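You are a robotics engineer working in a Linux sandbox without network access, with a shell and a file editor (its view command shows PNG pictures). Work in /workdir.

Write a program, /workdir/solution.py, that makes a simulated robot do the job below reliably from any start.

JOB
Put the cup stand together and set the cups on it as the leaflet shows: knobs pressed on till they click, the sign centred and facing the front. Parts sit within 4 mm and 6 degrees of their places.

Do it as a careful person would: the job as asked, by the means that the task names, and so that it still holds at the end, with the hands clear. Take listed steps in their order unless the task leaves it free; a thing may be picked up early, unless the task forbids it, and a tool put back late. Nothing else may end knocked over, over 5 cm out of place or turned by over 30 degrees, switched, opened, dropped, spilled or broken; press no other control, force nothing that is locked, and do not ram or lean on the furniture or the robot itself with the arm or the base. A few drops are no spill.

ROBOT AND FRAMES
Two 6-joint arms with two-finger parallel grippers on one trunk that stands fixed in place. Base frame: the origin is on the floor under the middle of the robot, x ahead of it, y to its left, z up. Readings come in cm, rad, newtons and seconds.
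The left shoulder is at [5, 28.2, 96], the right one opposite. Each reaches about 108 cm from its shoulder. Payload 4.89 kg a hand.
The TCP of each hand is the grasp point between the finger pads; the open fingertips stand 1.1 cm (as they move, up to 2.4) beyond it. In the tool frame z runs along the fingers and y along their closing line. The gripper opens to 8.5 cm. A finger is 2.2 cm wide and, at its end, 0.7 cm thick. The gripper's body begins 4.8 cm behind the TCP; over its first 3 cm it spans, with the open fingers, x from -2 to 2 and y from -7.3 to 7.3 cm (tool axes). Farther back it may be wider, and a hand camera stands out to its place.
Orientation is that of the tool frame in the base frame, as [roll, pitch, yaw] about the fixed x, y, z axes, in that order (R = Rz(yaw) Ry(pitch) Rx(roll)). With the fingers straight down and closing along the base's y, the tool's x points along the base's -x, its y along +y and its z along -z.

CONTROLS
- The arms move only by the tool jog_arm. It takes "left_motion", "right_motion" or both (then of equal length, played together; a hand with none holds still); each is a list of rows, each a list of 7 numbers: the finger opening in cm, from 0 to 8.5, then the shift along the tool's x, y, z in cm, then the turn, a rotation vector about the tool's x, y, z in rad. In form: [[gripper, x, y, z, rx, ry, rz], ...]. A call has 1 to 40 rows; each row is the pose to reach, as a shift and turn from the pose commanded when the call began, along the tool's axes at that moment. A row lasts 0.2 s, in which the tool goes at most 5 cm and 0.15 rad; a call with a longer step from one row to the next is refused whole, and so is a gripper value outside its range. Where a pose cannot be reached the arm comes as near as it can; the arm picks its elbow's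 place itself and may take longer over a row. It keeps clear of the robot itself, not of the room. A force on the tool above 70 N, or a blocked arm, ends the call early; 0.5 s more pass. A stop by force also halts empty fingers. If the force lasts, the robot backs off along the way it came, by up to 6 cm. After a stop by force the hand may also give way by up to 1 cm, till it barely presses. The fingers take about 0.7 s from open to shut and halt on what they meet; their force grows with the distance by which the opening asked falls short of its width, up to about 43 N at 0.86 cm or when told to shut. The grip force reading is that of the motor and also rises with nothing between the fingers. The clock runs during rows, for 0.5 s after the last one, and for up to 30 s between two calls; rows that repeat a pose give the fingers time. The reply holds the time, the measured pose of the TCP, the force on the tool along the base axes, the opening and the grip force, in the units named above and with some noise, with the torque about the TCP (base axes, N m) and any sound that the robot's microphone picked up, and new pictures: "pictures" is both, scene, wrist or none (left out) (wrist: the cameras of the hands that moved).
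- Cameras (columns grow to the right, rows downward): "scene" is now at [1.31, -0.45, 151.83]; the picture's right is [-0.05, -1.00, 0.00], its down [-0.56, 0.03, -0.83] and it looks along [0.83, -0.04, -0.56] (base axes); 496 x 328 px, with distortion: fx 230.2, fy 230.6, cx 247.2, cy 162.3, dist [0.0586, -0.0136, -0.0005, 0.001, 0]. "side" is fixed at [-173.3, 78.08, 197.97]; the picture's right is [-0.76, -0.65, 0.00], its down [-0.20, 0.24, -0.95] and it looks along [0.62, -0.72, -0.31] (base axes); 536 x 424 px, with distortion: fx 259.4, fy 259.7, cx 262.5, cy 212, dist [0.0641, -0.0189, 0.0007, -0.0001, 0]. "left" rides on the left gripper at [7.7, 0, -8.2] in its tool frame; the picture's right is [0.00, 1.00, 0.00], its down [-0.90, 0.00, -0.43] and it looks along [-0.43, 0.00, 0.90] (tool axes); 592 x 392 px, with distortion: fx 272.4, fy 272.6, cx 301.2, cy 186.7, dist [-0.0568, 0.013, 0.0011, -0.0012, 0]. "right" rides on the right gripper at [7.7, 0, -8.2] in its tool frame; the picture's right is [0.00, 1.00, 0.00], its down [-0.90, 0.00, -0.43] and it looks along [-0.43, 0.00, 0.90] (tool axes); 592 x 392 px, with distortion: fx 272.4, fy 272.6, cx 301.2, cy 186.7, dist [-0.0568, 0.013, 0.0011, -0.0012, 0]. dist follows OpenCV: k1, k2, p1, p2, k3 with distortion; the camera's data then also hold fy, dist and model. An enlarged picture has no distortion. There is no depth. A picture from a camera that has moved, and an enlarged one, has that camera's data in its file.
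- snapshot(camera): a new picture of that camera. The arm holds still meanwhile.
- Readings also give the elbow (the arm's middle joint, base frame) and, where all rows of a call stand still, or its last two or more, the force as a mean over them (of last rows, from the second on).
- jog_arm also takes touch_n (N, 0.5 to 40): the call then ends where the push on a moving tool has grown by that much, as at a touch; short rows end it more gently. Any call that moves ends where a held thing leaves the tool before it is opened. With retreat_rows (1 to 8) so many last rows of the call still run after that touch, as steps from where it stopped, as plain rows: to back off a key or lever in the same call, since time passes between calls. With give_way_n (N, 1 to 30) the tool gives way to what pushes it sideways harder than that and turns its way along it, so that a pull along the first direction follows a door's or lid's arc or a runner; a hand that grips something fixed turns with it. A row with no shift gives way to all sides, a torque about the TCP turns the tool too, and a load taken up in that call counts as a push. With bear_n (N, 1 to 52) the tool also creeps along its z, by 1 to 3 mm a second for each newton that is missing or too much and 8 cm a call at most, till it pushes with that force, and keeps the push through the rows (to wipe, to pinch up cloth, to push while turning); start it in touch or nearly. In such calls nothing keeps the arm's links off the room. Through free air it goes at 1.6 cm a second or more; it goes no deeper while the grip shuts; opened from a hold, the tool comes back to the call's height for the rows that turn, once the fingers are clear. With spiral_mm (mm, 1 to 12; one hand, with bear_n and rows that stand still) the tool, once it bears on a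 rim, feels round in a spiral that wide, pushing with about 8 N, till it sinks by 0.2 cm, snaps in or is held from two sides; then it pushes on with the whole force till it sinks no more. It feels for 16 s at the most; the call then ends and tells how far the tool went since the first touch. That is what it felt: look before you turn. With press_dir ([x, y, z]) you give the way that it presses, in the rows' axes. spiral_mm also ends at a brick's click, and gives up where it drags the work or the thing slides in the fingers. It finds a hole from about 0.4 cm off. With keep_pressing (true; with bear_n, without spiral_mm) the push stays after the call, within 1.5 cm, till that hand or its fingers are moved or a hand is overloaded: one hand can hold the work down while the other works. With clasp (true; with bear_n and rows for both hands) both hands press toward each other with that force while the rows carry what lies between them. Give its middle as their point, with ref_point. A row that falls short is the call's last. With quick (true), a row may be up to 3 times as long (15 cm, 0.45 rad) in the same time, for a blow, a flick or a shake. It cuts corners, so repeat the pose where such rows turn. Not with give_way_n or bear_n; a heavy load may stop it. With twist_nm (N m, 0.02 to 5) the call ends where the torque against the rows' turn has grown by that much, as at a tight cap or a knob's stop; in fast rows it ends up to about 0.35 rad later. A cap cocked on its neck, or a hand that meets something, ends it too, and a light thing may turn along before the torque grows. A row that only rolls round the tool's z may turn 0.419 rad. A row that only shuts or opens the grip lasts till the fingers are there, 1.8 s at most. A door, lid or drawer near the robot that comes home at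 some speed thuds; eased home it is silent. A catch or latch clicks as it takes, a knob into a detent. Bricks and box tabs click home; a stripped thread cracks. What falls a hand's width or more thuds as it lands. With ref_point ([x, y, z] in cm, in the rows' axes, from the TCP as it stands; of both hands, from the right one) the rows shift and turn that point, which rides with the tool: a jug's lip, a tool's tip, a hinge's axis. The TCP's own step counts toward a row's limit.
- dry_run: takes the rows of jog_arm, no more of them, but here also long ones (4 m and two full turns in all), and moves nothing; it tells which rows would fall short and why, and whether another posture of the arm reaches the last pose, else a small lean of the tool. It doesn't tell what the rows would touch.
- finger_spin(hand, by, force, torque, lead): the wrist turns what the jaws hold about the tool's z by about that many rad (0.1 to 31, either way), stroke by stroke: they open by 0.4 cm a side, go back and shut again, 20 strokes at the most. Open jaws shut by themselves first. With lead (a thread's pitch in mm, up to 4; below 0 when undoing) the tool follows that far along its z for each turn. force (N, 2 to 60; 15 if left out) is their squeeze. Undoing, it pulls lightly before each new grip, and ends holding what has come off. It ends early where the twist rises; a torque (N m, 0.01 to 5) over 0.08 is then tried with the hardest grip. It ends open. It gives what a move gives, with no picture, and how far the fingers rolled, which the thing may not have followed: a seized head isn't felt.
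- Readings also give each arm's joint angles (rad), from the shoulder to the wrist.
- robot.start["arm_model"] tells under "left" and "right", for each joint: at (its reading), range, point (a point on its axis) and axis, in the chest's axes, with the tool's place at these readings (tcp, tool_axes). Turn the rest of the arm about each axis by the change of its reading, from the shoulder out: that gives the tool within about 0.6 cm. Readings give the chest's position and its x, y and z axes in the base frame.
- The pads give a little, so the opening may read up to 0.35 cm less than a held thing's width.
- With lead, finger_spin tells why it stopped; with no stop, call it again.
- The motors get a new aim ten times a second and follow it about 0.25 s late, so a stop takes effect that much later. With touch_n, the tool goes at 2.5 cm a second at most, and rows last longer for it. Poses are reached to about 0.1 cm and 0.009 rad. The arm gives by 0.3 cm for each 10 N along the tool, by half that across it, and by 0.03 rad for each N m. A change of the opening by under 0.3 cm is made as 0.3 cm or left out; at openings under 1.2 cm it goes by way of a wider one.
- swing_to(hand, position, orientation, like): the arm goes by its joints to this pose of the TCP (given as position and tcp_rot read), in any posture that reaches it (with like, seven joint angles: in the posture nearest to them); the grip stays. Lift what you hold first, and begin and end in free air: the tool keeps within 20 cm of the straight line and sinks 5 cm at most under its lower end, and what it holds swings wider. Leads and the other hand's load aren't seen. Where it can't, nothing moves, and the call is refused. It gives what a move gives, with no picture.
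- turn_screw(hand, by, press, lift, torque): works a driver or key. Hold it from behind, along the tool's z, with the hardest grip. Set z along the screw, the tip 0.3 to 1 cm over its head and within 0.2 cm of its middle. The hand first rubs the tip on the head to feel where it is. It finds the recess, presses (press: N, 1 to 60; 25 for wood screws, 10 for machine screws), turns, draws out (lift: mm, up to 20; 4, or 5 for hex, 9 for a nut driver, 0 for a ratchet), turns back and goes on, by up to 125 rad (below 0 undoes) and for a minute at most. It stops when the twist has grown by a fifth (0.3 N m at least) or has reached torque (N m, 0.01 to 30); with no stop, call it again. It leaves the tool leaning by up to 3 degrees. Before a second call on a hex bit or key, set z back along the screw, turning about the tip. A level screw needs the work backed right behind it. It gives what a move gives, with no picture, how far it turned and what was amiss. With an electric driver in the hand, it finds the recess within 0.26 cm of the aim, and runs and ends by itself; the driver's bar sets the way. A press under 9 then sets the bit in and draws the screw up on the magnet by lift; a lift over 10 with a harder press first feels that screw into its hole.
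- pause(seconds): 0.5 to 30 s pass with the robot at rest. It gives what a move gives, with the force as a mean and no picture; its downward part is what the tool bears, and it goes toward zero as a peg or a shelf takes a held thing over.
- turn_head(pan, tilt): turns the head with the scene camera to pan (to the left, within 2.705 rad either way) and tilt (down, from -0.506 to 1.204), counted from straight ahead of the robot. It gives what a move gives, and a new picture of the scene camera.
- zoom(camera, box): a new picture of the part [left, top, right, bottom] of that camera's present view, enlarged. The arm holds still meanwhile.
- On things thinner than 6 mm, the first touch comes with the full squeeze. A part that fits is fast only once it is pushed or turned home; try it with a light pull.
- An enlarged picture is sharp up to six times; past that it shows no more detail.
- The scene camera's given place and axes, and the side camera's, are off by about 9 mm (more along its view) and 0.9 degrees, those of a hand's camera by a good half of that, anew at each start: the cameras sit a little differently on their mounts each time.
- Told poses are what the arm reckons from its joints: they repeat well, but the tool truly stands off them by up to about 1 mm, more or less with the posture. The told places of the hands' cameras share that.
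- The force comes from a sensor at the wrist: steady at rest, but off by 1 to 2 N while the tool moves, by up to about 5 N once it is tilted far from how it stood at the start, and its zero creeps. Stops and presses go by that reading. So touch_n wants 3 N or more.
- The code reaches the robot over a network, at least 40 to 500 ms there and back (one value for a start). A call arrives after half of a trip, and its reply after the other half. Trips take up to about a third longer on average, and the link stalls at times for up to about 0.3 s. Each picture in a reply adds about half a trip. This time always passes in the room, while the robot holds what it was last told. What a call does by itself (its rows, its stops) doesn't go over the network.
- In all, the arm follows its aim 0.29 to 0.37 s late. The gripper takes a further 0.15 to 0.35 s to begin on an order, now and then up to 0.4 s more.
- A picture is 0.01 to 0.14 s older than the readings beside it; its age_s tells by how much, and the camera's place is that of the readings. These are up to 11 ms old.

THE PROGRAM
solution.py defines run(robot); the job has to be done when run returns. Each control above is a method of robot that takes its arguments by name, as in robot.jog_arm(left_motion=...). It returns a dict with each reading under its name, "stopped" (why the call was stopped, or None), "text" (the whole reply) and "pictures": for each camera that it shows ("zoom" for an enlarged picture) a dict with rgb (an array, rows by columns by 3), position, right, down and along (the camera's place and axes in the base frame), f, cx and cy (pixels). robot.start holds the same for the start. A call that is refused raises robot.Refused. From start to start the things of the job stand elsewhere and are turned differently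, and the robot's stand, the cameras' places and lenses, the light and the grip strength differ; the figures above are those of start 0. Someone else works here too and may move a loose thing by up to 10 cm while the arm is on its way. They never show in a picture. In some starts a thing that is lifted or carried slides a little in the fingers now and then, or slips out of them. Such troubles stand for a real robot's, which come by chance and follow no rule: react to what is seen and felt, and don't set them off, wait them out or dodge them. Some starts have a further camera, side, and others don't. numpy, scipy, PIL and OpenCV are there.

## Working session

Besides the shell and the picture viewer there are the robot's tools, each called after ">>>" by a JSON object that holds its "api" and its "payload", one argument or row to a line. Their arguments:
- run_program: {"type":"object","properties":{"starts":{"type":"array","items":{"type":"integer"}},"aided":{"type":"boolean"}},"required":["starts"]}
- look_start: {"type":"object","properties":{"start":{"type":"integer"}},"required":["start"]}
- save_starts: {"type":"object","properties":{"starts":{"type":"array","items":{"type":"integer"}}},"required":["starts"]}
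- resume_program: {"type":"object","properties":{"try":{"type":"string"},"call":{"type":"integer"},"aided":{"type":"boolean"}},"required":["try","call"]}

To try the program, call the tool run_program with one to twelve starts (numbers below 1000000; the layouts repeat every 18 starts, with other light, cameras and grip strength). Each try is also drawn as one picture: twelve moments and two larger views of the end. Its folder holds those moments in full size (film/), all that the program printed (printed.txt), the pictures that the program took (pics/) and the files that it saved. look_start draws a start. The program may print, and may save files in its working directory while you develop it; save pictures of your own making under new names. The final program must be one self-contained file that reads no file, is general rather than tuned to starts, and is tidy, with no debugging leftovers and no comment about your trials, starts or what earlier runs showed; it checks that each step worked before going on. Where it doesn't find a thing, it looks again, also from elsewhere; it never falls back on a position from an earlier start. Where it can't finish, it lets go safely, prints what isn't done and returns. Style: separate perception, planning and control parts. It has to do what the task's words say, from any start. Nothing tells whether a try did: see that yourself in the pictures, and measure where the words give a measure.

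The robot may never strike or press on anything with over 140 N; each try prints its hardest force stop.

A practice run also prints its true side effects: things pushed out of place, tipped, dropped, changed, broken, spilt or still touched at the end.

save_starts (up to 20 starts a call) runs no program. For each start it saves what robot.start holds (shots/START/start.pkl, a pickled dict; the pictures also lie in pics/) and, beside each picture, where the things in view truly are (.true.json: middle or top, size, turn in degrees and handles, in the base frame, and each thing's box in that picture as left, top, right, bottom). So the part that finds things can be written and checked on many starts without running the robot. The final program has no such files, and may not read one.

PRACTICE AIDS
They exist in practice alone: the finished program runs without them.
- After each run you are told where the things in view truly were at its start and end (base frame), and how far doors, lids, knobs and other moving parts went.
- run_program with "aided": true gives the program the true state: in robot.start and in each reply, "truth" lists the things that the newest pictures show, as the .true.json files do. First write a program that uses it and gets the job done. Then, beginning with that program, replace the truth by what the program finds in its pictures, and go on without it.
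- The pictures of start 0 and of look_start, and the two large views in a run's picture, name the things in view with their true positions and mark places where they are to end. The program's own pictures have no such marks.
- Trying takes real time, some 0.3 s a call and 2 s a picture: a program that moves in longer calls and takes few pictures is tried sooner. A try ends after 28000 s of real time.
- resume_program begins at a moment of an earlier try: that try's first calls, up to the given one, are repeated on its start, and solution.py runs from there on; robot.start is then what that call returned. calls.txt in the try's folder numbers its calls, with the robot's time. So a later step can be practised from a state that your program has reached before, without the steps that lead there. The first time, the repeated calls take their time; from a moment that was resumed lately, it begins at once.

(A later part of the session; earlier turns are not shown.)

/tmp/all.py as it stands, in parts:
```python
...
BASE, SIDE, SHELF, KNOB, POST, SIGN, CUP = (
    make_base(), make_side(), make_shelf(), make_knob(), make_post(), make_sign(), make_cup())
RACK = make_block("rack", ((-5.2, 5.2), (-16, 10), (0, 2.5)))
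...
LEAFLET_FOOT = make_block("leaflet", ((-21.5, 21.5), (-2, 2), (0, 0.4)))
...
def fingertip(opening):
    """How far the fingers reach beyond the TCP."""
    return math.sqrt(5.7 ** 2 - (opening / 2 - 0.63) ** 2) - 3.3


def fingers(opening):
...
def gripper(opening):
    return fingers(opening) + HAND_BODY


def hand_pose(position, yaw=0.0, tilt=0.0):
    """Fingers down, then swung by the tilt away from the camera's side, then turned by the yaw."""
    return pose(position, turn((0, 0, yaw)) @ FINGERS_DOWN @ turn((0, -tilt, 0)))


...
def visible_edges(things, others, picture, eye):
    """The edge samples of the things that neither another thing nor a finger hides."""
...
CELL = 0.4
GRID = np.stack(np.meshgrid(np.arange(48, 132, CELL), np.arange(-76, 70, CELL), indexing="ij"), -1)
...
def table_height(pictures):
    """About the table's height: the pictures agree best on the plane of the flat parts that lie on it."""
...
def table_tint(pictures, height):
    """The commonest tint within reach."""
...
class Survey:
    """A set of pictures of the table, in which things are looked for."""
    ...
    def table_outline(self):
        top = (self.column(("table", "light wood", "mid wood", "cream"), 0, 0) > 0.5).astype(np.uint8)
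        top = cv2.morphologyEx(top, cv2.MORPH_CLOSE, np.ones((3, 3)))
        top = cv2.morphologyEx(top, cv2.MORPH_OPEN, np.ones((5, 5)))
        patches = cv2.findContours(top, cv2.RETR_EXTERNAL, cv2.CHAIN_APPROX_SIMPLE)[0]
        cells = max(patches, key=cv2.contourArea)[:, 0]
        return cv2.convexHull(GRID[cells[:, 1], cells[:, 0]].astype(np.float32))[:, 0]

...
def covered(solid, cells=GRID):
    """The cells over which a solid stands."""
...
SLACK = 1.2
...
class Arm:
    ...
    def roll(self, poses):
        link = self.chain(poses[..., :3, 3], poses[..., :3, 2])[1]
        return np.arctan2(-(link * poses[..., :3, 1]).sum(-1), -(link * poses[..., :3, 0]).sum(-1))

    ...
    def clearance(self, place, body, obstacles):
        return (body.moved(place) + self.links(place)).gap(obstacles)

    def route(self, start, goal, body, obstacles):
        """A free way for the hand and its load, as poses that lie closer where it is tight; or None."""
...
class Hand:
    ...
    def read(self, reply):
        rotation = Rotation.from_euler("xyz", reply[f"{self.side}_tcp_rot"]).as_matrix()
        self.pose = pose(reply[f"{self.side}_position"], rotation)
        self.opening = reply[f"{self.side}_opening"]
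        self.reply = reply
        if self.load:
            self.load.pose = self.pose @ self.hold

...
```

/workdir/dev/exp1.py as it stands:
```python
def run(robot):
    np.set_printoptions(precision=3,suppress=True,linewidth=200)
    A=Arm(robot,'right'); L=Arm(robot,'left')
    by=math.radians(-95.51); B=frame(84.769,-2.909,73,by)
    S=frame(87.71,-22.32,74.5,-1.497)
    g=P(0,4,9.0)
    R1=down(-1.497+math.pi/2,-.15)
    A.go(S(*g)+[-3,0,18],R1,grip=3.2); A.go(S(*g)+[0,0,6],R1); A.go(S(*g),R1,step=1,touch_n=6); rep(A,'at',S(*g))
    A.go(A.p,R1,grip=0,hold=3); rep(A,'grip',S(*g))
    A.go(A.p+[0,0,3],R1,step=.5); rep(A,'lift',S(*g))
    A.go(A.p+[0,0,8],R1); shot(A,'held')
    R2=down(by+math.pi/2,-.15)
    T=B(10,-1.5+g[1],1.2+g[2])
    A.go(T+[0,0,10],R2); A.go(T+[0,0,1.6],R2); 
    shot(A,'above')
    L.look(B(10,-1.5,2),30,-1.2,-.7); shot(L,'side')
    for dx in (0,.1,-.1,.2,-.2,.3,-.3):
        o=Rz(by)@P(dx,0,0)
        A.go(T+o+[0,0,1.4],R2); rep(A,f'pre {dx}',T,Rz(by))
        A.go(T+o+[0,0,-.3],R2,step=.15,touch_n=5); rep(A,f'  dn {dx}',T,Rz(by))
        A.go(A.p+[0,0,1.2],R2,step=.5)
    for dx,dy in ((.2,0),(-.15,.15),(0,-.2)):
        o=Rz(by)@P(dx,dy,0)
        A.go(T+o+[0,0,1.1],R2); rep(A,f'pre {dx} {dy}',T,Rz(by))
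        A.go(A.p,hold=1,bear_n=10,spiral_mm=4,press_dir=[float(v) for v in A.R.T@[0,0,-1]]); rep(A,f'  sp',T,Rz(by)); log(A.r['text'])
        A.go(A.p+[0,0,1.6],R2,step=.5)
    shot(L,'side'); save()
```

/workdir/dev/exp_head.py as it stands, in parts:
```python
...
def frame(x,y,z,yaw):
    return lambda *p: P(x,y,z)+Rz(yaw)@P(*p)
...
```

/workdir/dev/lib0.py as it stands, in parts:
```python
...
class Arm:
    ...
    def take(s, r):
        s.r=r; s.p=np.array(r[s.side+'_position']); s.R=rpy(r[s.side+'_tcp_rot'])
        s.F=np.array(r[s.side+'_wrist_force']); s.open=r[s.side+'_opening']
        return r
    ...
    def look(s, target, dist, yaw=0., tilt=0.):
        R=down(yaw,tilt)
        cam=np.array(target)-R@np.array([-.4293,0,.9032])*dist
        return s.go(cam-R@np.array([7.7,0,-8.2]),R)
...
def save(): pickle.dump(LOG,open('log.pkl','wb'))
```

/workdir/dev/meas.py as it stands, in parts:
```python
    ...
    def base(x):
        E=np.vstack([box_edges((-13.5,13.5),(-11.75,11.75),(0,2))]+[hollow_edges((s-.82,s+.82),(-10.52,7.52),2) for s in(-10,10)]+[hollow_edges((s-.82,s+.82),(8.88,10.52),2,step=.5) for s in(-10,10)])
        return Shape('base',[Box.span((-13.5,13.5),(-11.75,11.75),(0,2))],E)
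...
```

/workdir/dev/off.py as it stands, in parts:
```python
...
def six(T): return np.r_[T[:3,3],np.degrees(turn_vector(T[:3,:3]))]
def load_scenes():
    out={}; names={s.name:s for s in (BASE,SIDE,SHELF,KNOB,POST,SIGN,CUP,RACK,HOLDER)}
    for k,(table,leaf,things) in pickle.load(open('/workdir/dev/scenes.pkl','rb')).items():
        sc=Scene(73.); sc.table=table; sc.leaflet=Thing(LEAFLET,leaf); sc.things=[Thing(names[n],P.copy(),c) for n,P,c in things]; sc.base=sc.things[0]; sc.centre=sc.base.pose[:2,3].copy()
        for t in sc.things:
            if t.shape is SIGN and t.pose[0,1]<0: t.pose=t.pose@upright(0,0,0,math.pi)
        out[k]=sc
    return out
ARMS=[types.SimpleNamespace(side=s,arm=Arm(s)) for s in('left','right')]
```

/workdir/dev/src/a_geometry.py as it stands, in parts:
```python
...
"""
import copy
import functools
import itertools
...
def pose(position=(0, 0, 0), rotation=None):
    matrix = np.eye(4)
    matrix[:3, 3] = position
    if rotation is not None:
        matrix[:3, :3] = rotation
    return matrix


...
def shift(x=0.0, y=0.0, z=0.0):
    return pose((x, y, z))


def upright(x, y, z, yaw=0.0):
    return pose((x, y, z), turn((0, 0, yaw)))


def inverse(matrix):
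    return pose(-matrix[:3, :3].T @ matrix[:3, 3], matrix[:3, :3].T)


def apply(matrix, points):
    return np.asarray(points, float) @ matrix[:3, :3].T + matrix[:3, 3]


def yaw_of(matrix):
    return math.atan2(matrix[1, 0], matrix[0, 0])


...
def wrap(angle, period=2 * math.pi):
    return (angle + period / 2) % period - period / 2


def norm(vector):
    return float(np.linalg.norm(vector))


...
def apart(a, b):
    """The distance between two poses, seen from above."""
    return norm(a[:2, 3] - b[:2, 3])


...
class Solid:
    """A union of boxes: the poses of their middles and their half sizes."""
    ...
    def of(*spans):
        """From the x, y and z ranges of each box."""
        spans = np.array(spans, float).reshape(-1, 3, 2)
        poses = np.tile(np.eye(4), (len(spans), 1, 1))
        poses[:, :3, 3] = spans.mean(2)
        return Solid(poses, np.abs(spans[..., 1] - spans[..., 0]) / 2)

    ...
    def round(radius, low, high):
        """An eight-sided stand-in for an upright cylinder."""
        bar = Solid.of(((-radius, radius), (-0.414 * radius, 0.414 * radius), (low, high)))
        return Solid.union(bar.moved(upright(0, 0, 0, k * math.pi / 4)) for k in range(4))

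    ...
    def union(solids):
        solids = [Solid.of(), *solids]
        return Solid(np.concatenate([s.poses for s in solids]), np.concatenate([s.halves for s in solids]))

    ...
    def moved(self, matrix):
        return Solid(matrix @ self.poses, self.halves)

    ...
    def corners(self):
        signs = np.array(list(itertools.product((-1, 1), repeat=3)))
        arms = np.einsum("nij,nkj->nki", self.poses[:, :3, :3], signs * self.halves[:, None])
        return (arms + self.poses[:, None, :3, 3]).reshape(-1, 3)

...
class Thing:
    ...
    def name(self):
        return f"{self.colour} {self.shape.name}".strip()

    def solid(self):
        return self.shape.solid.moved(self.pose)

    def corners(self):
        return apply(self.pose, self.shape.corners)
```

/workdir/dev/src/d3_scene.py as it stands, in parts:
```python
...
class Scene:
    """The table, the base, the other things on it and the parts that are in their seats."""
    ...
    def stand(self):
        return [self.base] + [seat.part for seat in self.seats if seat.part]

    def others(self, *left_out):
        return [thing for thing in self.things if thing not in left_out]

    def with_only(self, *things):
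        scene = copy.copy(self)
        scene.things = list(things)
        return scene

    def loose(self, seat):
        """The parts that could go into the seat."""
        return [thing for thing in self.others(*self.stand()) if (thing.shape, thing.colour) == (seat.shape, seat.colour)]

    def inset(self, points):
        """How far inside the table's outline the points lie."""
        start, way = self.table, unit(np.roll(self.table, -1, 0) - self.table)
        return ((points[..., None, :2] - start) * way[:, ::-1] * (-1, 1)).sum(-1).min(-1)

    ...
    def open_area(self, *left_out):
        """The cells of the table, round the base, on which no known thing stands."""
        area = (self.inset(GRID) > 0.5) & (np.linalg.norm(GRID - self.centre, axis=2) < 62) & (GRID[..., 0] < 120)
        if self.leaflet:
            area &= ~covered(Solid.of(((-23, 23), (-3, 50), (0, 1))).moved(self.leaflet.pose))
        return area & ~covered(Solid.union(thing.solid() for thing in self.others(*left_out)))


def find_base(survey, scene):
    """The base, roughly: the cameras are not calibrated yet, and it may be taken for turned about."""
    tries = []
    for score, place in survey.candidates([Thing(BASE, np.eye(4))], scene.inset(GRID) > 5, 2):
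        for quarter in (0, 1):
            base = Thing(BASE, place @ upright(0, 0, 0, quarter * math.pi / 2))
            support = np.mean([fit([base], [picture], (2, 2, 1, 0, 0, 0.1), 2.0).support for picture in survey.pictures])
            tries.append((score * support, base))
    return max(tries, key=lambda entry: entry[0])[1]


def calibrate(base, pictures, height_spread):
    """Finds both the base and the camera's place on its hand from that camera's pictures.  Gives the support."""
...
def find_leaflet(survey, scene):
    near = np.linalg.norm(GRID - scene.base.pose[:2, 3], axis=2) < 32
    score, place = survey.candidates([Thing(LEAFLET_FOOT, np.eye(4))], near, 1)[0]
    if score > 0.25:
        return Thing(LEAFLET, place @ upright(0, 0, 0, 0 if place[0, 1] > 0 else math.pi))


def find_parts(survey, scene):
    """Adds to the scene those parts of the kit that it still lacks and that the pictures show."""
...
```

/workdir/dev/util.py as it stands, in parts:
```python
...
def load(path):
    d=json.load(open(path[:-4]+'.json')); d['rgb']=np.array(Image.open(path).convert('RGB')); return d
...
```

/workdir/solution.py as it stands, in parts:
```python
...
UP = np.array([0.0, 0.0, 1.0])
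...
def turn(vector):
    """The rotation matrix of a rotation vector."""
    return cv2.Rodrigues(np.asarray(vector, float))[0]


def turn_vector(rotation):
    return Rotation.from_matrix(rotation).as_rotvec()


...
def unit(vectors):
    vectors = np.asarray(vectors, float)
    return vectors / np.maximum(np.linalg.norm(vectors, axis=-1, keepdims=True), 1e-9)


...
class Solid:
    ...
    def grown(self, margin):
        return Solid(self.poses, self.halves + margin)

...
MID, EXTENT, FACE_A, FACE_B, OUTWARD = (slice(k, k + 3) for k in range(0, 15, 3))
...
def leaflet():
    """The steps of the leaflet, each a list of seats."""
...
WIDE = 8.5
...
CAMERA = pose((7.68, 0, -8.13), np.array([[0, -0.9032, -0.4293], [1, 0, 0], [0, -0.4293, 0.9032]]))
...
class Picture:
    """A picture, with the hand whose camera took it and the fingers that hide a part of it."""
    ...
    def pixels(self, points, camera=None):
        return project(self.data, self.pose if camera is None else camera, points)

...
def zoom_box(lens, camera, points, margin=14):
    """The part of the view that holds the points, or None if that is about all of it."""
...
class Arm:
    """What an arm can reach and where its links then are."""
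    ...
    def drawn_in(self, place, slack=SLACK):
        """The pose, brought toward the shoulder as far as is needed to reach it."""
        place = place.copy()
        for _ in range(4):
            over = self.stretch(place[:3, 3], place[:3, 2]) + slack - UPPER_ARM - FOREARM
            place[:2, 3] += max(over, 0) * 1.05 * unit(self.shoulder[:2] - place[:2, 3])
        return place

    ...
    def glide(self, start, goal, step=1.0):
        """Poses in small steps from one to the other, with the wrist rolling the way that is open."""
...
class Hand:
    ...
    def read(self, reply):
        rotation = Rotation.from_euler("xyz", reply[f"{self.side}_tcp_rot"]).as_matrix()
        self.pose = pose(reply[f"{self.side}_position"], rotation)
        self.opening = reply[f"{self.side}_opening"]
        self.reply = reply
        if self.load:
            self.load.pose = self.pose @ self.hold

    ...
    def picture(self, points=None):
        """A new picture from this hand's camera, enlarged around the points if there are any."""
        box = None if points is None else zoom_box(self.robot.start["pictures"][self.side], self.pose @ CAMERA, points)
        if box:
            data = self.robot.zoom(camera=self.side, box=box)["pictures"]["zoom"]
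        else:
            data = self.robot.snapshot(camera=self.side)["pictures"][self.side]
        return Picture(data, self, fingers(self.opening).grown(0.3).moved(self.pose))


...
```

```bash
cd /workdir && cat > dev/src/f1_grips.py <<'EOF'


# ---- Grips ----

TILTS = np.arange(-5, 6) * 0.15
LIFT_OUT = {SIDE: 2.5, POST: 3.5, SIGN: 2.8}
HOVER = 1.3


@dataclass
class Grip:
    """The tool's pose in a part's frame, the width between the pads there, and how awkward it is."""
    pose: np.ndarray
    width: float
    opening: float
    cost: float


def pinches(shape):
    """Where an upright part is taken: the point, the tool's yaw, the width, how far the pads go past, a cost."""
    across, along = (math.pi / 2, -math.pi / 2), (0, math.pi)
    if shape is SIDE:
        points = [((0, 4, 8.5), 0), ((0, 4, 9.1), 0.2), ((0, -1.5, 5.2), 1.5)]
        return [(point, yaw, 1.6, 1.8, cost + 3 * (yaw < 0)) for point, cost in points for yaw in across]
    if shape is SHELF:
        return [((x, 0, 0), yaw, 5.6, 0.9, 0.3 * abs(x + 2 * math.cos(yaw))) for x in range(-6, 7, 2) for yaw in along]
    if shape is POST:
        return [((0, 0, z), yaw, 1.6, 1.8, 0.3 * (z - 16) + (yaw in along)) for z in (16.5, 17.5) for yaw in across + along]
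    if shape is SIGN:
        return [((x, 0, 3.6), yaw, 0.5, 1.8, 0.25 * abs(x)) for x in range(-6, 7, 2) for yaw in along]
    if shape is KNOB:
        return [((0, 0, 0), 0, 1.8, 0.9, 0)]
    return [((0, 0, 2.9), 0, 5.0, 1.3, 0)]


@functools.cache
def grips(shape):
    found = []
    for (point, yaw, width, past, cost), tilt in itertools.product(pinches(shape), TILTS):
        point = np.array(point, float)
        point[2] = max(point[2], 0.25 + past * math.cos(tilt) + 1.1 * abs(math.sin(tilt)))
        place = hand_pose(point, yaw, tilt) @ shift(z=past - fingertip(width))
        if gripper(width + 0.8).moved(place).gap(shape.solid) > 0.25:
            found.append(Grip(place, width, width + 1.7, cost + 5 * abs(tilt - 0.02)))
    return sorted(found, key=lambda grip: grip.cost)


def rim_grips():
    """Grips for sliding the base: one finger in a groove, the other outside."""
    return [Grip(hand_pose((x, y, 1.5 + fingertip(2.7)), yaw), 2.7, 3.5, 0.1 * abs(y))
            for x in (-12.16, 12.16) for y in (-8, -4, 0) for yaw in (math.pi / 2, -math.pi / 2)]


def spins(shape):
    """The turns about the upright axis that leave the part looking the same."""
    return np.array([upright(0, 0, 0, 2 * math.pi * k / shape.symmetry) for k in range(shape.symmetry)])


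def strain(arm, poses, rise):
    """How hard it is for the arm to take these poses and to rise from them; infinite where it cannot."""
    slack = np.minimum(arm.slack(poses), arm.slack(shift(z=rise) @ poses))
    return np.where(slack < SLACK, np.inf, 0.6 * np.maximum(5 - slack, 0) + 0.4 * np.abs(arm.roll(poses)))


def tightness(arm, place, body, obstacles, rise):
    """How tight it is for the hand at this pose and on its way up; infinite where it would touch."""
    if arm.clearance(place, body, obstacles) < 0.12:
        return math.inf
    gap = min(arm.clearance(shift(z=z) @ place, body, obstacles) for z in (1.0, rise))
    return math.inf if gap < 0.3 else 5 * max(1.1 - gap, 0)


def best_spin(arm, place, shape, grip, obstacles, rise, budget=math.inf):
    """The easiest of the part's like poses at this place for the grip, and its cost."""
    poses = place @ spins(shape)
    strains = strain(arm, poses @ grip.pose, rise)
    body = gripper(grip.opening) + fingers(grip.width)
    best = None, math.inf
    for k in np.argsort(strains):
        if strains[k] >= min(budget, best[1]):
            break
        cost = strains[k] + tightness(arm, poses[k] @ grip.pose, body, obstacles, rise)
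        best = (poses[k], cost) if cost < best[1] else best
    return best


# ---- Transfers ----


@dataclass
class Transfer:
    """A way to take a part and to set it down, with the part's poses at both ends."""
    hand: object
    thing: Thing
    grip: Grip
    start: np.ndarray
    goal: np.ndarray
    cost: float


def lift_out(thing):
    return LIFT_OUT.get(thing.shape, 3.0)


def plan_transfer(scene, hands, things, goal, depth):
    """The easiest way to bring one of the things to the goal, where it goes in so deep; or None."""
    best = None
    for thing in things:
        obstacles = scene.obstacles(thing)
        for grip, hand in itertools.product(grips(thing.shape), hands):
            budget = (best.cost if best else math.inf) - grip.cost
            end, setting = best_spin(hand.arm, goal, thing.shape, grip, obstacles, depth + HOVER, budget)
            if setting < budget:
                start, taking = best_spin(hand.arm, thing.pose, thing.shape, grip, obstacles, lift_out(thing),
                                          budget - setting)
                if taking + setting < budget:
                    best = Transfer(hand, thing, grip, start, end, grip.cost + taking + setting)
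    return best


def free_spots(scene, thing, near, keep_out):
    """Upright poses for the thing on the table with room for the fingers, the nearest to a point first."""
    area = scene.open_area(thing) & ~covered(keep_out)
    crowd = covered(keep_out + Solid.union(other.solid() for other in scene.others(thing)))
    room = cv2.distanceTransform((~crowd).astype(np.uint8), cv2.DIST_L2, 3) * CELL
    radius = np.linalg.norm(thing.shape.corners[:, :2], axis=1).max()
    cost = np.linalg.norm(GRID - near, axis=2) + 6 * np.maximum(radius + 3.5 - room, 0)
    cost[~area | (room < radius + 1.5) | (scene.inset(GRID) < radius + 2.0)] = np.inf
    while np.isfinite(cost.min()):
        spot = GRID[np.unravel_index(cost.argmin(), cost.shape)]
        yield upright(*spot, scene.height, yaw_of(thing.pose))
        cost[np.linalg.norm(GRID - spot, axis=2) < 3] = np.inf


def plan_parking(scene, hands, thing, keep_out):
    """A transfer that sets the thing down nearby, outside of the solid; or None."""
    for spot in itertools.islice(free_spots(scene, thing, thing.pose[:2, 3], keep_out), 30):
        transfer = plan_transfer(scene, hands, [thing], spot, 0)
        if transfer:
            return transfer


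def plan_stopover(scene, hands, things, goal, depth):
    """A transfer of one of the things to a spot on the table from which it can be brought to the goal; or None."""
    for thing in things:
        near = (thing.pose[:2, 3] + goal[:2, 3]) / 2 - (12, 0)
        for spot in itertools.islice(free_spots(scene, thing, near, Solid.of()), 30):
            transfer = plan_transfer(scene, hands, [thing], spot, 0)
            if transfer:
                there = Thing(thing.shape, transfer.goal, thing.colour)
                if plan_transfer(scene.with_only(*scene.others(thing), there), hands, [there], goal, depth):
                    return transfer


# ---- Where to build ----


def building_strain(scene, hands, places):
    """For each place of the base, how hard the parts that cannot be held aslant are to put on."""
    total = np.zeros(len(places))
    for shape in (SIDE, SHELF, POST, SIGN):
        seats = [seat for seat in scene.seats if seat.shape is shape and not seat.part]
        costs = np.full((len(seats), len(seats), len(places)), 60.0)
        for row, thing in zip(costs, scene.loose(seats[0]) if seats else []):
            obstacles = scene.obstacles(*scene.loose(seats[0]))
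            for grip, hand in itertools.product(grips(shape), hands):
                taking = best_spin(hand.arm, thing.pose, shape, grip, obstacles, lift_out(thing))[1]
                for k, seat in enumerate(seats if taking < math.inf else []):
                    poses = places[:, None] @ (seat.pose @ spins(shape) @ grip.pose)
                    row[k] = np.minimum(row[k], grip.cost + taking + strain(hand.arm, poses, seat.depth + HOVER).min(1))
        total += np.min([costs[range(len(seats)), order].sum(0) for order in itertools.permutations(range(len(seats)))], 0)
    return total


def swept(base, goal):
    """The room that the base passes through as it slides straight to the goal."""
    return Solid.union(BASE.solid.moved(place) for place in slide(base.pose, goal, 3.0))


def slide(start, goal, step):
    """Upright poses from one to the other, both included."""
    spin = wrap(yaw_of(goal) - yaw_of(start))
    count = max(1, math.ceil((apart(start, goal) + 20 * abs(spin)) / step))
    return [upright(*start[:3, 3] + share * (goal[:3, 3] - start[:3, 3]), yaw_of(start) + share * spin)
            for share in np.linspace(0, 1, count + 1)]


def in_the_way(scene, goal):
    """The knobs that the base would push on its way or crowd at the goal."""
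    path, end = swept(scene.base, goal), BASE.solid.moved(goal)
    return [thing for thing in scene.others(*scene.stand())
            if thing.shape is KNOB and (thing.solid().gap(path) < 0.8 or thing.solid().gap(end) < 1.2)]


def plan_site(scene, hands):
    """The place for the base at which the stand is easiest to build, counting the trouble of sliding it there."""
    here = scene.base.pose
    offsets = np.array(list(itertools.product(np.arange(-22, 1, 1.0), np.arange(-12, 13, 1.5), (-0.24, -0.12, 0, 0.12, 0.24))))
    places = np.array([upright(here[0, 3] + x, here[1, 3] + y, here[2, 3], yaw_of(here) + yaw) for x, y, yaw in offsets])
    ways = np.hypot(offsets[:, 0], offsets[:, 1]) + 15 * np.abs(offsets[:, 2])
    costs = building_strain(scene, hands, places) + 0.15 * ways + 2 * (ways > 0)
    fixed = Solid.union(thing.solid() for thing in scene.others(*scene.stand()) if thing.shape is not KNOB)
    racks = Solid.union(thing.solid() for thing in scene.things if thing.shape is RACK)
    if scene.leaflet:
        fixed += LEAFLET_FOOT.solid.moved(scene.leaflet.pose)
    least = min(1.0, scene.base.solid().gap(fixed) - 0.1)
    best, best_cost = here, math.inf
    for k in np.argsort(costs):
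        if costs[k] >= best_cost:
            break
        if scene.inset(apply(places[k], BASE.corners)).min() > 1.5 and swept(scene.base, places[k]).gap(fixed) >= least:
            body = BASE.solid.moved(places[k])
            cost = (costs[k] + 2 * len(in_the_way(scene, places[k])) + 4 * max(3.0 - body.gap(racks), 0)
                    + 3 * max(2.5 - body.gap(fixed), 0))
            if cost < best_cost:
                best, best_cost = places[k], cost
    return best


def plan_slide(scene, hands, goal):
    """The easiest way to slide the base to the goal; or None."""
    obstacles, best = scene.obstacles(scene.base), None
    places = np.array(slide(scene.base.pose, goal, 3.0))
    for grip, hand in itertools.product(rim_grips(), hands):
        cost = grip.cost + strain(hand.arm, places @ grip.pose, 4.0).max()
        cost += max(tightness(hand.arm, place @ grip.pose, gripper(grip.opening), obstacles, 4.0) for place in places)
        if cost < (best.cost if best else math.inf):
            best = Transfer(hand, scene.base, grip, scene.base.pose, goal, cost)
    return best
EOF
python - <<'EOF'
import re
p='/workdir/dev/src/d3_scene.py'; s=open(p).read()
s=s.replace('''    def loose(self, seat):''','''    def with_only(self, *things):
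        scene = copy.copy(self)
        scene.things = list(things)
        return scene

    def loose(self, seat):''')
open(p,'w').write(s)
p='/workdir/dev/src/a_geometry.py'; s=open(p).read()
s=s.replace('import functools','import copy\nimport functools')
open(p,'w').write(s)
EOF
cat > dev/t_plan.py <<'EOF'
exec(open('/workdir/dev/off.py').read())
SC=load_scenes()
def tilt(t): return round(math.acos(-t.grip.pose[2,2]),2)
for k,sc in SC.items():
    if len(sys.argv)>1 and k not in sys.argv[1:]: continue
    t0=time.time(); g=plan_site(sc,ARMS); way=in_the_way(sc,g)
    print(k,six(sc.base.pose)[[0,1,5]],'->',six(g)[[0,1,5]],'park',len(way),round(time.time()-t0,1),'s')
    for th in way:
        t=plan_parking(sc,ARMS,th,swept(sc.base,g))
        if not t: print('  NO PARK'); continue
        th.pose=t.goal
    t=plan_slide(sc,ARMS,g); print('  slide',t and (t.hand.side,t.grip.pose[:2,3],round(t.cost,1)))
    sc.base.pose=g; out=[]
    for seat in sc.seats:
        t=plan_transfer(sc,ARMS,sc.loose(seat),g@seat.pose,seat.depth)
        if not t:
            t=plan_stopover(sc,ARMS,sc.loose(seat),g@seat.pose,seat.depth)
            if not t: out.append(seat.name+' NONE'); continue
            t.thing.pose=t.goal; out.append('STOP'); t=plan_transfer(sc,ARMS,sc.loose(seat),g@seat.pose,seat.depth)
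        a=t.hand.arm; body=gripper(t.grip.width)+t.thing.shape.solid.moved(inverse(t.grip.pose))
        r=a.route(shift(z=lift_out(t.thing))@t.start@t.grip.pose,shift(z=seat.depth+HOVER)@t.goal@t.grip.pose,body,sc.obstacles(t.thing))
        out.append(f"{seat.shape.name[:3]}{t.hand.side[0].upper()} {t.cost:.0f}/{tilt(t)}/{len(r) if r else 'NOROUTE'}")
        t.thing.pose=t.goal; seat.part=t.thing
    print('  ',' '.join(out),round(time.time()-t0,1),'s')
EOF
python dev/t_plan.py
```

```text
100 [ 90.47  -7.75 -98.16] -> [ 84.47  -7.75 -91.28] park 2 9.6 s
  slide ('right', array([12.16,  0.  ]), np.float64(0.1))
   sidR 2/0.45/16 sidR 1/0.15/26 sheL 1/0.0/23 sheL 2/0.3/28 STOP sheR 4/0.45/34 knoL 4/0.3/15 knoR 4/0.0/12 knoL 4/0.0/12 knoR 3/0.0/12 knoL 3/0.0/9 knoR 6/0.0/21 posR 4/0.75/28 posR 2/0.3/23 sigR 8/0.75/22 cupR 2/0.3/27 cupR 2/0.3/29 cupR 1/0.0/24 cupR 5/0.6/29 cupR 1/0.0/33 cupR 2/0.0/21 26.5 s
101 [ 83.38  -1.65 -94.11] -> [ 81.38  -1.65 -94.11] park 0 11.8 s
  slide ('left', array([-12.16,   0.  ]), np.float64(0.1))
   sidR 2/0.45/23 sidR 0/0.0/9 sheL 1/0.0/22 sheL 3/0.15/27 sheL 3/0.45/27 knoL 4/0.15/14 knoR 3/0.0/12 knoL 3/0.0/11 knoR 3/0.0/13 knoL 3/0.0/11 knoL 4/0.0/26 posL 3/0.45/28 posR 1/0.15/26 sigR 6/0.75/20 cupR 1/0.3/24 cupR 2/0.3/31 cupR 1/0.0/24 cupR 3/0.3/27 cupR 1/0.0/28 cupR 2/0.0/19 26.2 s
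102 [ 85.96 -12.69 -84.07] -> [ 83.96 -12.69 -90.94] park 0 12.3 s
  slide ('right', array([-12.16,  -4.  ]), np.float64(0.5))
   sidR 2/0.45/14 sidR 0/0.0/20 sheR 1/0.0/27 sheR 2/0.15/32 sheL 6/0.75/30 knoR 4/0.3/15 knoR 3/0.0/14 knoR 3/0.0/12 knoR 3/0.0/16 knoR 3/0.0/11 knoR 4/0.0/10 posR 3/0.6/28 posR 1/0.15/28 sigR 7/0.75/21 cupR 1/0.15/20 cupR 2/0.15/22 cupR 1/0.0/24 cupR 2/0.15/36 cupR 1/0.0/34 cupR 2/0.0/21 24.8 s
103 [89.82 -0.24 -4.2 ] -> [79.82 -1.74  2.68] park 4 8.9 s
  slide ('right', array([-12.16,   0.  ]), np.float64(0.5))
   sidR 3/0.45/34 sidR 5/0.45/34 sheL 1/0.15/22 sheL 3/0.0/17 sheL 0/0.0/12 knoR 3/0.0/12 knoL 4/0.3/13 knoL 4/0.0/20 knoR 5/0.3/21 knoR 5/0.0/25 knoR 7/0.15/49 posR 1/0.0/38 posL 5/0.75/47 sigR 2/0.15/25 cupR 1/0.0/23 cupR 2/0.3/26 cupR 1/0.0/17 cupR 7/0.75/37 cupR 1/0.0/22 cupR 2/0.0/24 27.2 s
104 [ 94.56   2.04 -86.04] -> [ 78.56   3.54 -92.91] park 6 9.4 s
  slide ('left', array([-12.16,  -8.  ]), np.float64(0.9))
   sidR 2/0.45/25 sidR 2/0.45/21 sheL 1/0.0/23 sheL 1/0.0/22 shelf NONE knoL 3/0.0/16 knoR 4/0.0/21 knoR 5/0.15/25 knoR 6/0.3/18 knoL 6/0.0/14 knoR 6/0.15/32 posL 4/0.6/27 posR 1/0.15/20 sigL 5/0.6/19 cupR 1/0.3/26 cupR 2/0.3/36 cupR 1/0.0/35 cupR 1/0.15/36 cupR 1/0.0/25 cupR 2/0.0/24 42.5 s
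105 [ 85.59  -8.71 -90.93] -> [ 79.59  -7.21 -90.93] park 3 11.1 s
  slide ('left', array([-12.16,  -4.  ]), np.float64(0.5))
   sidR 2/0.45/16 sidR 1/0.15/25 sheL 1/0.0/23 sheL 1/0.0/25 sheL 9/0.15/28 knoL 4/0.15/13 knoR 3/0.0/15 knoL 3/0.0/14 knoR 3/0.0/12 knoL 3/0.0/17 knoR 3/0.0/11 posR 3/0.45/28 posR 1/0.15/22 sigR 5/0.6/18 cupR 1/0.15/23 cupR 2/0.0/20 cupR 1/0.0/25 cupR 4/0.3/29 cupR 1/0.0/34 cupR 2/0.0/20 25.7 s
106 [ 93.14  -7.92 -78.8 ] -> [ 83.14  -7.92 -92.55] park 3 8.9 s
  slide ('left', array([-12.16,  -8.  ]), np.float64(1.0))
   sidR 2/0.45/16 sidR 1/0.15/27 sheL 1/0.0/25 sheL 4/0.15/30 sheR 4/0.45/36 knoR 4/0.3/13 knoR 3/0.0/14 knoL 3/0.0/12 knoR 3/0.0/12 knoL 3/0.0/14 knoR 3/0.0/12 posR 4/0.6/28 posR 1/0.15/25 sigR 6/0.75/18 cupR 1/0.3/26 cupR 2/0.3/30 cupR 2/0.0/37 cupR 7/0.75/32 cupR 1/0.0/29 cupR 2/0.0/20 23.4 s
107 [ 85.43  -2.41 -84.22] -> [ 81.43  -2.41 -91.1 ] park 1 11.0 s
  slide ('left', array([-12.16,   0.  ]), np.float64(0.1))
   sidR 2/0.45/23 sidR 0/0.0/9 sheL 1/0.0/22 sheL 1/0.0/23 sheL 5/0.15/25 knoL 4/0.15/14 knoR 3/0.0/13 knoL 3/0.0/14 knoR 3/0.0/12 knoL 3/0.0/10 knoR 4/0.0/15 posL 3/0.45/28 posR 2/0.3/24 sigR 6/0.75/20 cupR 2/0.3/26 cupR 2/0.3/21 cupR 1/0.0/26 cupR 4/0.45/31 cupR 1/0.0/25 cupR 2/0.0/20 25.2 s
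108 [ 84.86  -2.93 -95.51] -> [ 82.86  -2.93 -81.76] park 0 11.6 s
  slide ('left', array([-12.16,   0.  ]), np.float64(0.2))
   sidR 2/0.45/14 sidR 1/0.15/19 sheL 1/0.0/21 sheL 1/0.0/22 sheL 3/0.3/26 knoL 4/0.15/14 knoR 4/0.15/15 knoL 3/0.0/12 knoR 3/0.0/12 knoR 3/0.0/13 knoR 3/0.0/17 posR 4/0.6/28 posR 2/0.3/29 sigL 6/0.75/19 cupR 2/0.3/24 cupR 2/0.3/25 cupR 1/0.0/22 cupR 4/0.6/26 cupR 1/0.0/30 cupR 1/0.0/20 24.5 s
```

```bash
cd /workdir && python - <<'EOF'
p='/workdir/dev/src/f1_grips.py'; s=open(p).read()
s=s.replace('''def free_spots(scene, thing, near, keep_out):''','''def plan_seat(scene, hands, seat):
    """The transfer that fills the seat and leaves the best parts for the other seats of its kind; or None."""
    things = scene.loose(seat)
    if seat.shape.symmetry > 2:
        return plan_transfer(scene, hands, things, scene.place_of(seat), seat.depth)
    seats = [seat] + [other for other in scene.seats if other.shape is seat.shape and other is not seat and not other.part]
    options = [[plan_transfer(scene, hands, [thing], scene.place_of(other), other.depth) for thing in things]
               for other in seats]
    orders = [order for order in itertools.permutations(range(len(things))) if order and options[0][order[0]]]
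    if orders:
        order = min(orders, key=lambda order: sum(row[k].cost if row[k] else 30 for row, k in zip(options, order)))
        return options[0][order[0]]


def free_spots(scene, thing, near, keep_out):''')
open(p,'w').write(s)
p='/workdir/dev/src/d3_scene.py'; s=open(p).read()
s=s.replace('''    def others(self, *left_out):''','''    def place_of(self, seat):
        return self.base.pose @ seat.pose

    def others(self, *left_out):''')
s+='''

# ---- Keeping up with what moves ----

IN_HAND = (0.6, 0.04, 0.6, 0.006, 0.15, 0.006)
STANDING = (0.5, 0.5, 0.05, 0, 0, 0.03)
IN_SEAT = (0.3, 0.3, 0.3, 0.03, 0.03, 0.05)


def track(scene, things, pictures, spread, slack, pivot=None):
    """Corrects the poses of things that move as one.  False, with no change, if they are not about there."""
    match = fit(things, pictures, spread, slack, scene.others(*things), pivot)
    if match.good:
        for thing in things:
            thing.pose = match.motion @ thing.pose
    return match.good


def like_pose(shape, place, present):
    """Of the poses in which the part looks the same at that place, the one nearest to the present one."""
    spin = yaw_of(inverse(place) @ present)
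    return place @ upright(0, 0, 0, spin if shape.symmetry > 2 else spin - wrap(spin, 2 * math.pi / shape.symmetry))


def misfit(thing, place):
    """How far the thing's middle is off from that place, and by what angle it is turned against it."""
    error = inverse(like_pose(thing.shape, place, thing.pose)) @ thing.pose
    middle = thing.shape.corners.mean(0)
    return norm(apply(error, middle) - middle), norm(turn_vector(error[:3, :3]))
'''
open(p,'w').write(s)
EOF
cat > dev/src/g_control.py <<'EOF'


# =============================================================================
# CONTROL
# =============================================================================

TOUCH = 5.0
STILL = np.zeros(6)


class Setback(Exception):
    """A step did not work; it may be tried again after a new look."""


class Hand:
    """One arm with its gripper and its camera."""

    def __init__(self, robot, side):
        self.robot, self.side, self.arm = robot, side, Arm(side)
        self.grip = WIDE
        self.mount, self.table_tint = np.eye(4), None
        self.load = self.hold = None
        self.read(robot.start)

    def read(self, reply):
        rotation = Rotation.from_euler("xyz", reply[f"{self.side}_tcp_rot"]).as_matrix()
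        self.pose = pose(reply[f"{self.side}_position"], rotation)
        self.opening = reply[f"{self.side}_opening"]
        self.reply = reply
        if self.load:
            self.load.pose = self.pose @ self.hold

    def body(self):
        """The gripper and what it holds, in the tool's frame."""
        if self.load:
            return gripper(self.opening) + self.load.shape.solid.moved(self.hold)
        return gripper(self.opening) + fingers(self.grip)

    def jog(self, rows, **options):
        rows = [[float(self.grip), *map(float, row)] for row in rows]
        self.read(self.robot.jog_arm(**{f"{self.side}_motion": rows}, pictures="none", **options))
        return not self.reply["stopped"]

    def follow(self, poses, **options):
        """Goes through the poses, one to a row.  False if something stopped it."""
        poses = list(poses)
        while poses:
            rows = []
            while poses and len(rows) < 40 and (not rows or norm(rows[-1][3:]) < 2.4):
                step = inverse(self.pose) @ poses.pop(0)
                rows.append(np.append(step[:3, 3], turn_vector(step[:3, :3])))
            if not self.jog(rows, **options):
                return False
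        return True

    def move(self, goal, step=2.0, **options):
        """Goes straight to the pose, so far in each row."""
        return self.follow(self.arm.glide(self.pose, goal, step), **options)

    def rise(self, height, step=1.0):
        return self.move(shift(z=height) @ self.pose, step)

    def set_fingers(self, opening):
        self.grip = opening
        self.jog([STILL])

    def press(self, force, seconds=0.4, **options):
        """Bears straight down with that force."""
        down = [float(value) for value in -self.pose[2, :3]]
        self.jog([STILL] * round(seconds / 0.2), bear_n=force, press_dir=down, **options)

    def picture(self, points=None):
        """A new picture from this hand's camera, enlarged around the points if there are any."""
        box = None if points is None else zoom_box(self.robot.start["pictures"][self.side], self.pose @ CAMERA, points)
        if box:
            data = self.robot.zoom(camera=self.side, box=box)["pictures"]["zoom"]
        else:
            data = self.robot.snapshot(camera=self.side)["pictures"][self.side]
        return Picture(data, self, fingers(self.opening).grown(0.3).moved(self.pose))
EOF
cat > dev/src/f2_views.py <<'EOF'


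# ---- Where to look from ----

SAFE_HEIGHT = 114.0
BASE_VIEWS = ((0, 36, 0.15), (-1.3, 38, 0.1), (1.2, 40, 0.1), (-0.6, 42, 0.6))


def rest_pose(arm):
    return hand_pose((50, 42 * arm.outward, SAFE_HEIGHT), 0, 0.25)


def survey_poses(arm):
    return [hand_pose((58, 42 * arm.outward - 5, SAFE_HEIGHT), 0, 0.25),
            hand_pose((62, 14 * arm.outward - 5, SAFE_HEIGHT), 0, 0.2)]


def view_pose(arm, point, yaw, distance, tilt, floor):
    """A pose from which the camera looks at the point, leaning as far as reach needs and staying above the floor."""
    for lean in np.arange(0, 0.9, 0.1):
        away = unit(np.append(point[:2] - arm.shoulder[:2], 0))
        rotation = turn(np.cross(away, UP) * lean) @ hand_pose((0, 0, 0), yaw, tilt)[:3, :3]
        sight = rotation @ CAMERA[:3, :3] @ unit((0, -0.2, 1))
        place = pose(point - distance * sight - rotation @ CAMERA[:3, 3], rotation)
        place[:3, 3] += sight / sight[2] * max(floor - gripper(WIDE).moved(place).corners()[:, 2].min(), 0)
        if arm.slack(place) > 2:
            break
    return arm.drawn_in(place)
EOF
cat > dev/src/h_job.py <<'EOF'


# =============================================================================
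# THE JOB
# =============================================================================

LOOK_HEIGHT = 4.5


class Job:
    def __init__(self, robot):
        self.hands = [Hand(robot, side) for side in ("left", "right")]
        self.scene = None

    # ---- Getting about ----

    def travel(self, hand, goal):
        for other in self.hands:
            if other is not hand and apart(other.pose, rest_pose(other.arm)) > 1:
                self.go(other, rest_pose(other.arm))
        self.go(hand, goal)

    def go(self, hand, goal):
        route = hand.arm.route(hand.pose, goal, hand.body(), self.scene.obstacles(hand.load))
        if route is None:
            raise Setback("there is no free way")
        if not hand.follow(route):
            raise Setback(hand.reply["stopped"])

    # ---- Looking round ----

    def survey(self):
        pictures = []
        for hand in self.hands:
            hand.rise(SAFE_HEIGHT - 2 - hand.pose[2, 3], 4.0)
            for place in survey_poses(hand.arm):
                hand.move(place, 4.0)
                pictures.append(hand.picture())
            hand.move(rest_pose(hand.arm), 4.0)
        scene = self.scene = Scene(table_height(pictures))
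        for hand in self.hands:
            hand.table_tint = table_tint([picture for picture in pictures if picture.hand is hand], scene.height)
        survey = Survey(pictures, scene.height)
        scene.table = survey.table_outline()
        scene.base = find_base(survey, scene)
        for hand, height_spread in zip(self.hands, (2.0, 0.1)):
            views = [picture for picture in pictures if picture.hand is hand]
            for yaw, distance, tilt in BASE_VIEWS:
                place = view_pose(hand.arm, scene.base.pose[:3, 3], yaw * hand.arm.outward, distance, tilt, scene.height + 24)
                hand.move(place, 4.0)
                views.append(hand.picture(scene.base.corners()))
            hand.move(rest_pose(hand.arm), 4.0)
            if calibrate(scene.base, views, height_spread) < 0.75:
                raise Setback("the base was not found")
        scene.height, scene.centre, scene.things = scene.base.pose[2, 3], scene.base.pose[:2, 3].copy(), [scene.base]
        survey = Survey(pictures, scene.height)
        scene.table = survey.table_outline()
        scene.leaflet = find_leaflet(survey, scene)
        find_parts(survey, scene)
        for thing in scene.things:
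            if thing.shape is SIGN and thing.pose[0, 1] < 0:
                thing.pose = thing.pose @ upright(0, 0, 0, math.pi)

    # ---- Handling a part ----

    def take(self, transfer):
        hand, thing, grip = transfer.hand, transfer.thing, transfer.grip
        hand.grip = grip.opening
        self.travel(hand, hand.arm.drawn_in(shift(z=LOOK_HEIGHT) @ transfer.start @ grip.pose))
        if not track(self.scene, [thing], [hand.picture(thing.corners())], ON_TABLE, 0.8):
            raise Setback(f"the {thing.name} is not where it was")
        thing.pose = like_pose(thing.shape, thing.pose, transfer.start)
        place = thing.pose @ grip.pose
        hand.move(shift(z=3.0) @ place, 1.0)
        if not hand.move(place, 0.5, touch_n=TOUCH):
            raise Setback(f"the fingers met something beside the {thing.name}")
        hand.set_fingers(0)
        if abs(hand.opening + 0.15 - grip.width) > 0.33:
            raise Setback(f"the fingers missed the {thing.name}")
        hand.load, hand.hold = thing, inverse(grip.pose)

    def lift(self, hand):
        if not hand.rise(lift_out(hand.load), 0.5):
            raise Setback(hand.reply["stopped"])

    def check_hold(self, hand, pictures):
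        if not track(self.scene, [hand.load], pictures, IN_HAND, 0.6, hand.pose):
            raise Setback(f"the {hand.load.name} is not in the fingers as it was")
        hand.hold = inverse(hand.pose) @ hand.load.pose

    def let_go(self, hand, opening):
        hand.load = None
        hand.set_fingers(opening)
        hand.move(hand.arm.drawn_in(shift(z=LOOK_HEIGHT) @ hand.pose, 0.5), 1.0)

    def set_aside(self, transfer):
        hand, thing = transfer.hand, transfer.thing
        self.take(transfer)
        self.lift(hand)
        self.travel(hand, shift(z=HOVER) @ transfer.goal @ inverse(hand.hold))
        self.check_hold(hand, [hand.picture(thing.corners())])
        hand.move(shift(z=-0.3) @ transfer.goal @ inverse(hand.hold), 0.2, touch_n=TOUCH)
        self.let_go(hand, transfer.grip.opening)
        thing.pose = transfer.goal
        if not track(self.scene, [thing], [hand.picture(thing.corners())], ON_TABLE, 0.8):
            raise Setback(f"the {thing.name} is not where it was put")

    # ---- The base ----

    def place_base(self):
        scene = self.scene
        site = plan_site(scene, self.hands)
        if apart(site, scene.base.pose) + 20 * abs(wrap(yaw_of(site) - yaw_of(scene.base.pose))) < 0.5:
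            return
        for knob in sorted(in_the_way(scene, site), key=lambda thing: thing.pose[0, 3]):
            transfer = plan_parking(scene, self.hands, knob, swept(scene.base, site))
            if not transfer:
                raise Setback("there is no room to set a knob aside")
            self.set_aside(transfer)
        transfer = plan_slide(scene, self.hands, site)
        hand = transfer.hand
        self.take(transfer)
        hand.follow([place @ inverse(hand.hold) for place in slide(scene.base.pose, site, 0.6)[1:]])
        self.let_go(hand, transfer.grip.opening)
        scene.base.pose = site
        if not track(scene, [scene.base], [hand.picture()], ON_TABLE, 1.5):
            raise Setback("the base is not where it was slid")

    # ---- Filling a seat ----

    def line_up(self, hand, seat):
        """Brings the held part to just above its seat.  Gives the tool's pose at which it would be home."""
        scene, thing = self.scene, hand.load
        for _ in range(3):
            place = like_pose(seat.shape, scene.place_of(seat), thing.pose)
            around = np.vstack([thing.corners(), Solid.of(((-4, 4), (-4, 4), (-2, 0))).moved(place).corners()])
            pictures = [hand.picture(around)]
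            self.check_hold(hand, pictures)
            if not track(scene, scene.stand(), pictures, STANDING, 0.5, place):
                raise Setback("the stand is not where it was")
            home = like_pose(seat.shape, scene.place_of(seat), thing.pose) @ inverse(hand.hold)
            off = misfit(thing, shift(z=seat.depth + HOVER) @ scene.place_of(seat))
            hand.move(shift(z=seat.depth + HOVER) @ home, 0.3)
            if off[0] < 0.3 and off[1] < 0.03:
                break
        return home

    def insert(self, hand, seat, home):
        def proud():
            return hand.pose[2, 3] - home[2, 3]

        hand.move(shift(z=seat.depth + 0.4) @ home, 0.4)
        hand.move(shift(z=-0.3) @ home, 0.15, touch_n=TOUCH)
        if seat.shape is KNOB:
            hand.press(45, 2.0)
        elif proud() > 0.2:
            hand.press(10, spiral_mm=3)
        if proud() > 0.2:
            raise Setback(f"the {seat.name} does not go in")

    def fill(self, seat):
        scene = self.scene
        transfer = plan_seat(scene, self.hands, seat)
        if not transfer:
            self.set_aside(plan_stopover(scene, self.hands, scene.loose(seat), scene.place_of(seat), seat.depth))
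            transfer = plan_seat(scene, self.hands, seat)
        hand, thing = transfer.hand, transfer.thing
        self.take(transfer)
        self.lift(hand)
        self.travel(hand, shift(z=seat.depth + HOVER) @ transfer.goal @ inverse(hand.hold))
        self.insert(hand, seat, self.line_up(hand, seat))
        self.let_go(hand, transfer.grip.opening)
        thing.pose = like_pose(seat.shape, scene.place_of(seat), thing.pose)
        pictures = [hand.picture(thing.corners())]
        track(scene, scene.stand(), pictures, STANDING, 0.5)
        track(scene, [thing], pictures, IN_SEAT, 0.5)
        seat.part = thing

    def do(self):
        self.survey()
        self.place_base()
        for seat in self.scene.seats:
            self.fill(seat)
        for hand in self.hands:
            self.go(hand, rest_pose(hand.arm))


def run(robot):
    try:
        Job(robot).do()
    except Setback as setback:
        print("Not done:", setback)
EOF
cat > dev/wrap.py <<'EOF'


# ======== DEV ========
import os, time, pickle, traceback, sys
from PIL import Image
np.set_printoptions(precision=2, suppress=True, linewidth=200)
_LOG = open("dev.log", "w"); _N = [0, 0]; _JOB = []
def _log(*a): print(*a, file=_LOG, flush=True)
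def _six(T): return np.r_[T[:3, 3], np.degrees(turn_vector(T[:3, :3]))]
class _Robot:
    def __init__(s, r): s._r = r; s.start = r.start; s.Refused = r.Refused
    def __getattr__(s, k):
        f = getattr(s._r, k)
        def g(*a, **kw):
            r = f(*a, **kw); _N[0] += 1
            if k == "jog_arm":
                side = "left" if "left_motion" in kw else "right"; m = kw[side + "_motion"]
                o = {a: b for a, b in kw.items() if "motion" not in a and a not in ("pictures", "press_dir")}
                extra = {a: b for a, b in r.items() if not a.startswith(("left_", "right_", "chest", "head")) and a not in ("t", "text", "pictures", "stopped", "truth")}
                _log(f" #{_N[0]} t{r['t']:.0f} {side[0]} n{len(m)} g{m[-1][0]:.1f}", o or "", "->", np.array(r[side + "_position"]), "op", r[side + "_opening"], "F", r[side + "_wrist_force"], r["stopped"] or "", extra or "")
            elif k not in ("zoom", "snapshot"): _log(f" #{_N[0]} {k}", kw, r.get("stopped"))
            return r
        return g
def _overlay(p, things, others):
    im = (255 * np.clip(p.rgb * (110 / p.rgb.mean()) / 255, 0, 1) ** .8).astype(np.uint8); k = 900 / im.shape[1]
    im = cv2.resize(im, None, fx=k, fy=k, interpolation=cv2.INTER_CUBIC)
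    r = visible_edges(things, others, p, p.pose[:3, 3])
    for u in p.pixels(r[:, MID]) if len(r) else []:
        cv2.circle(im, tuple(int(v) for v in np.round(((u + .5) * k - .5) * 16)), 24, (0, 255, 0), -1, cv2.LINE_AA, 4)
    return im
def _dump(things): return [(t.shape.name, t.pose.copy(), t.colour) for t in things]
_track, _fit, _last = track, fit, [None]
def fit(*a, **k):
    _last[0] = _fit(*a, **k); return _last[0]
def track(scene, things, pictures, spread, slack, pivot=None):
    before = _dump(things); P = things[0].pose if pivot is None else pivot.copy()
    ok = _track(scene, things, pictures, spread, slack, pivot); m = _last[0]; _N[1] += 1
    name = f"f{_N[1]:03d}_{things[0].shape.name.replace(' ', '')}"
    _log(f"  {name} #{_N[0]} sup {m.support:.2f} n {m.seen:.0f} d", _six(inverse(P) @ m.motion @ P), "OK" if ok else "BAD")
    shown = things if ok else [Thing(t.shape, m.motion @ t.pose) for t in things]
    Image.fromarray(_overlay(pictures[-1], shown, scene.others(*things))).save(name + ".jpg", quality=80)
    return ok
def _trace(name):
    f = getattr(Job, name)
    def g(self, *a, **k):
        d = []
        for x in a:
            if isinstance(x, Transfer): d.append(f"{x.thing.name} {x.hand.side} cost {x.cost:.1f} grip {x.grip.pose[:3, 3]} tilt {math.acos(min(1, -x.grip.pose[2, 2])):.2f}")
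            if isinstance(x, Seat): d.append(f"{x.name} {x.pose[:3, 3]}")
            if isinstance(x, np.ndarray) and x.shape == (4, 4): d.append(str(x[:3, 3]))
        _log(name.upper(), *d)
        try:
            r = f(self, *a, **k)
        except Setback as e:
            if not hasattr(e, "told"): e.told = 1; _log("SETBACK", e); _SET.append(f"#{_N[0]} {e}"[:90])
            raise
        if name == "fill": _log("  misfit", np.array(misfit(a[0].part, self.scene.place_of(a[0]))) * (1, 57.3) if a[0].part else None)
        return r
    setattr(Job, name, g)
_SET = []
for _n in ("survey", "take", "lift", "set_aside", "place_base", "fill", "line_up", "insert", "let_go", "look_again", "recover", "inspect"):
    if hasattr(Job, _n): _trace(_n)
_init = Job.__init__
def _new(self, robot): _init(self, robot); _JOB.append(self)
Job.__init__ = _new
_run = run
def run(robot):
    t0 = time.time()
    try: _run(_Robot(robot))
    except Exception:
        _log(traceback.format_exc()); print(traceback.format_exc()[-400:])
    sc = _JOB[0].scene
    print("calls", _N[0], "real", round(time.time() - t0), "setbacks", _SET)
    if sc and sc.things: pickle.dump((sc.table, sc.leaflet and sc.leaflet.pose, _dump(sc.things), [h.mount for h in _JOB[0].hands]), open("scene.pkl", "wb"))
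EOF
cat > dev/mk.sh <<'EOF'
#!/bin/bash
cd /workdir
if [ "$1" = final ]; then cat dev/src/*.py > solution.py; else cat dev/src/*.py dev/wrap.py $1 > solution.py; fi
python -m py_compile solution.py && python -m pyflakes solution.py 2>/dev/null | grep -v "imported but\|redefinition" | head; wc -l solution.py
EOF
chmod +x dev/mk.sh; dev/mk.sh
```

```text
1676 solution.py
```

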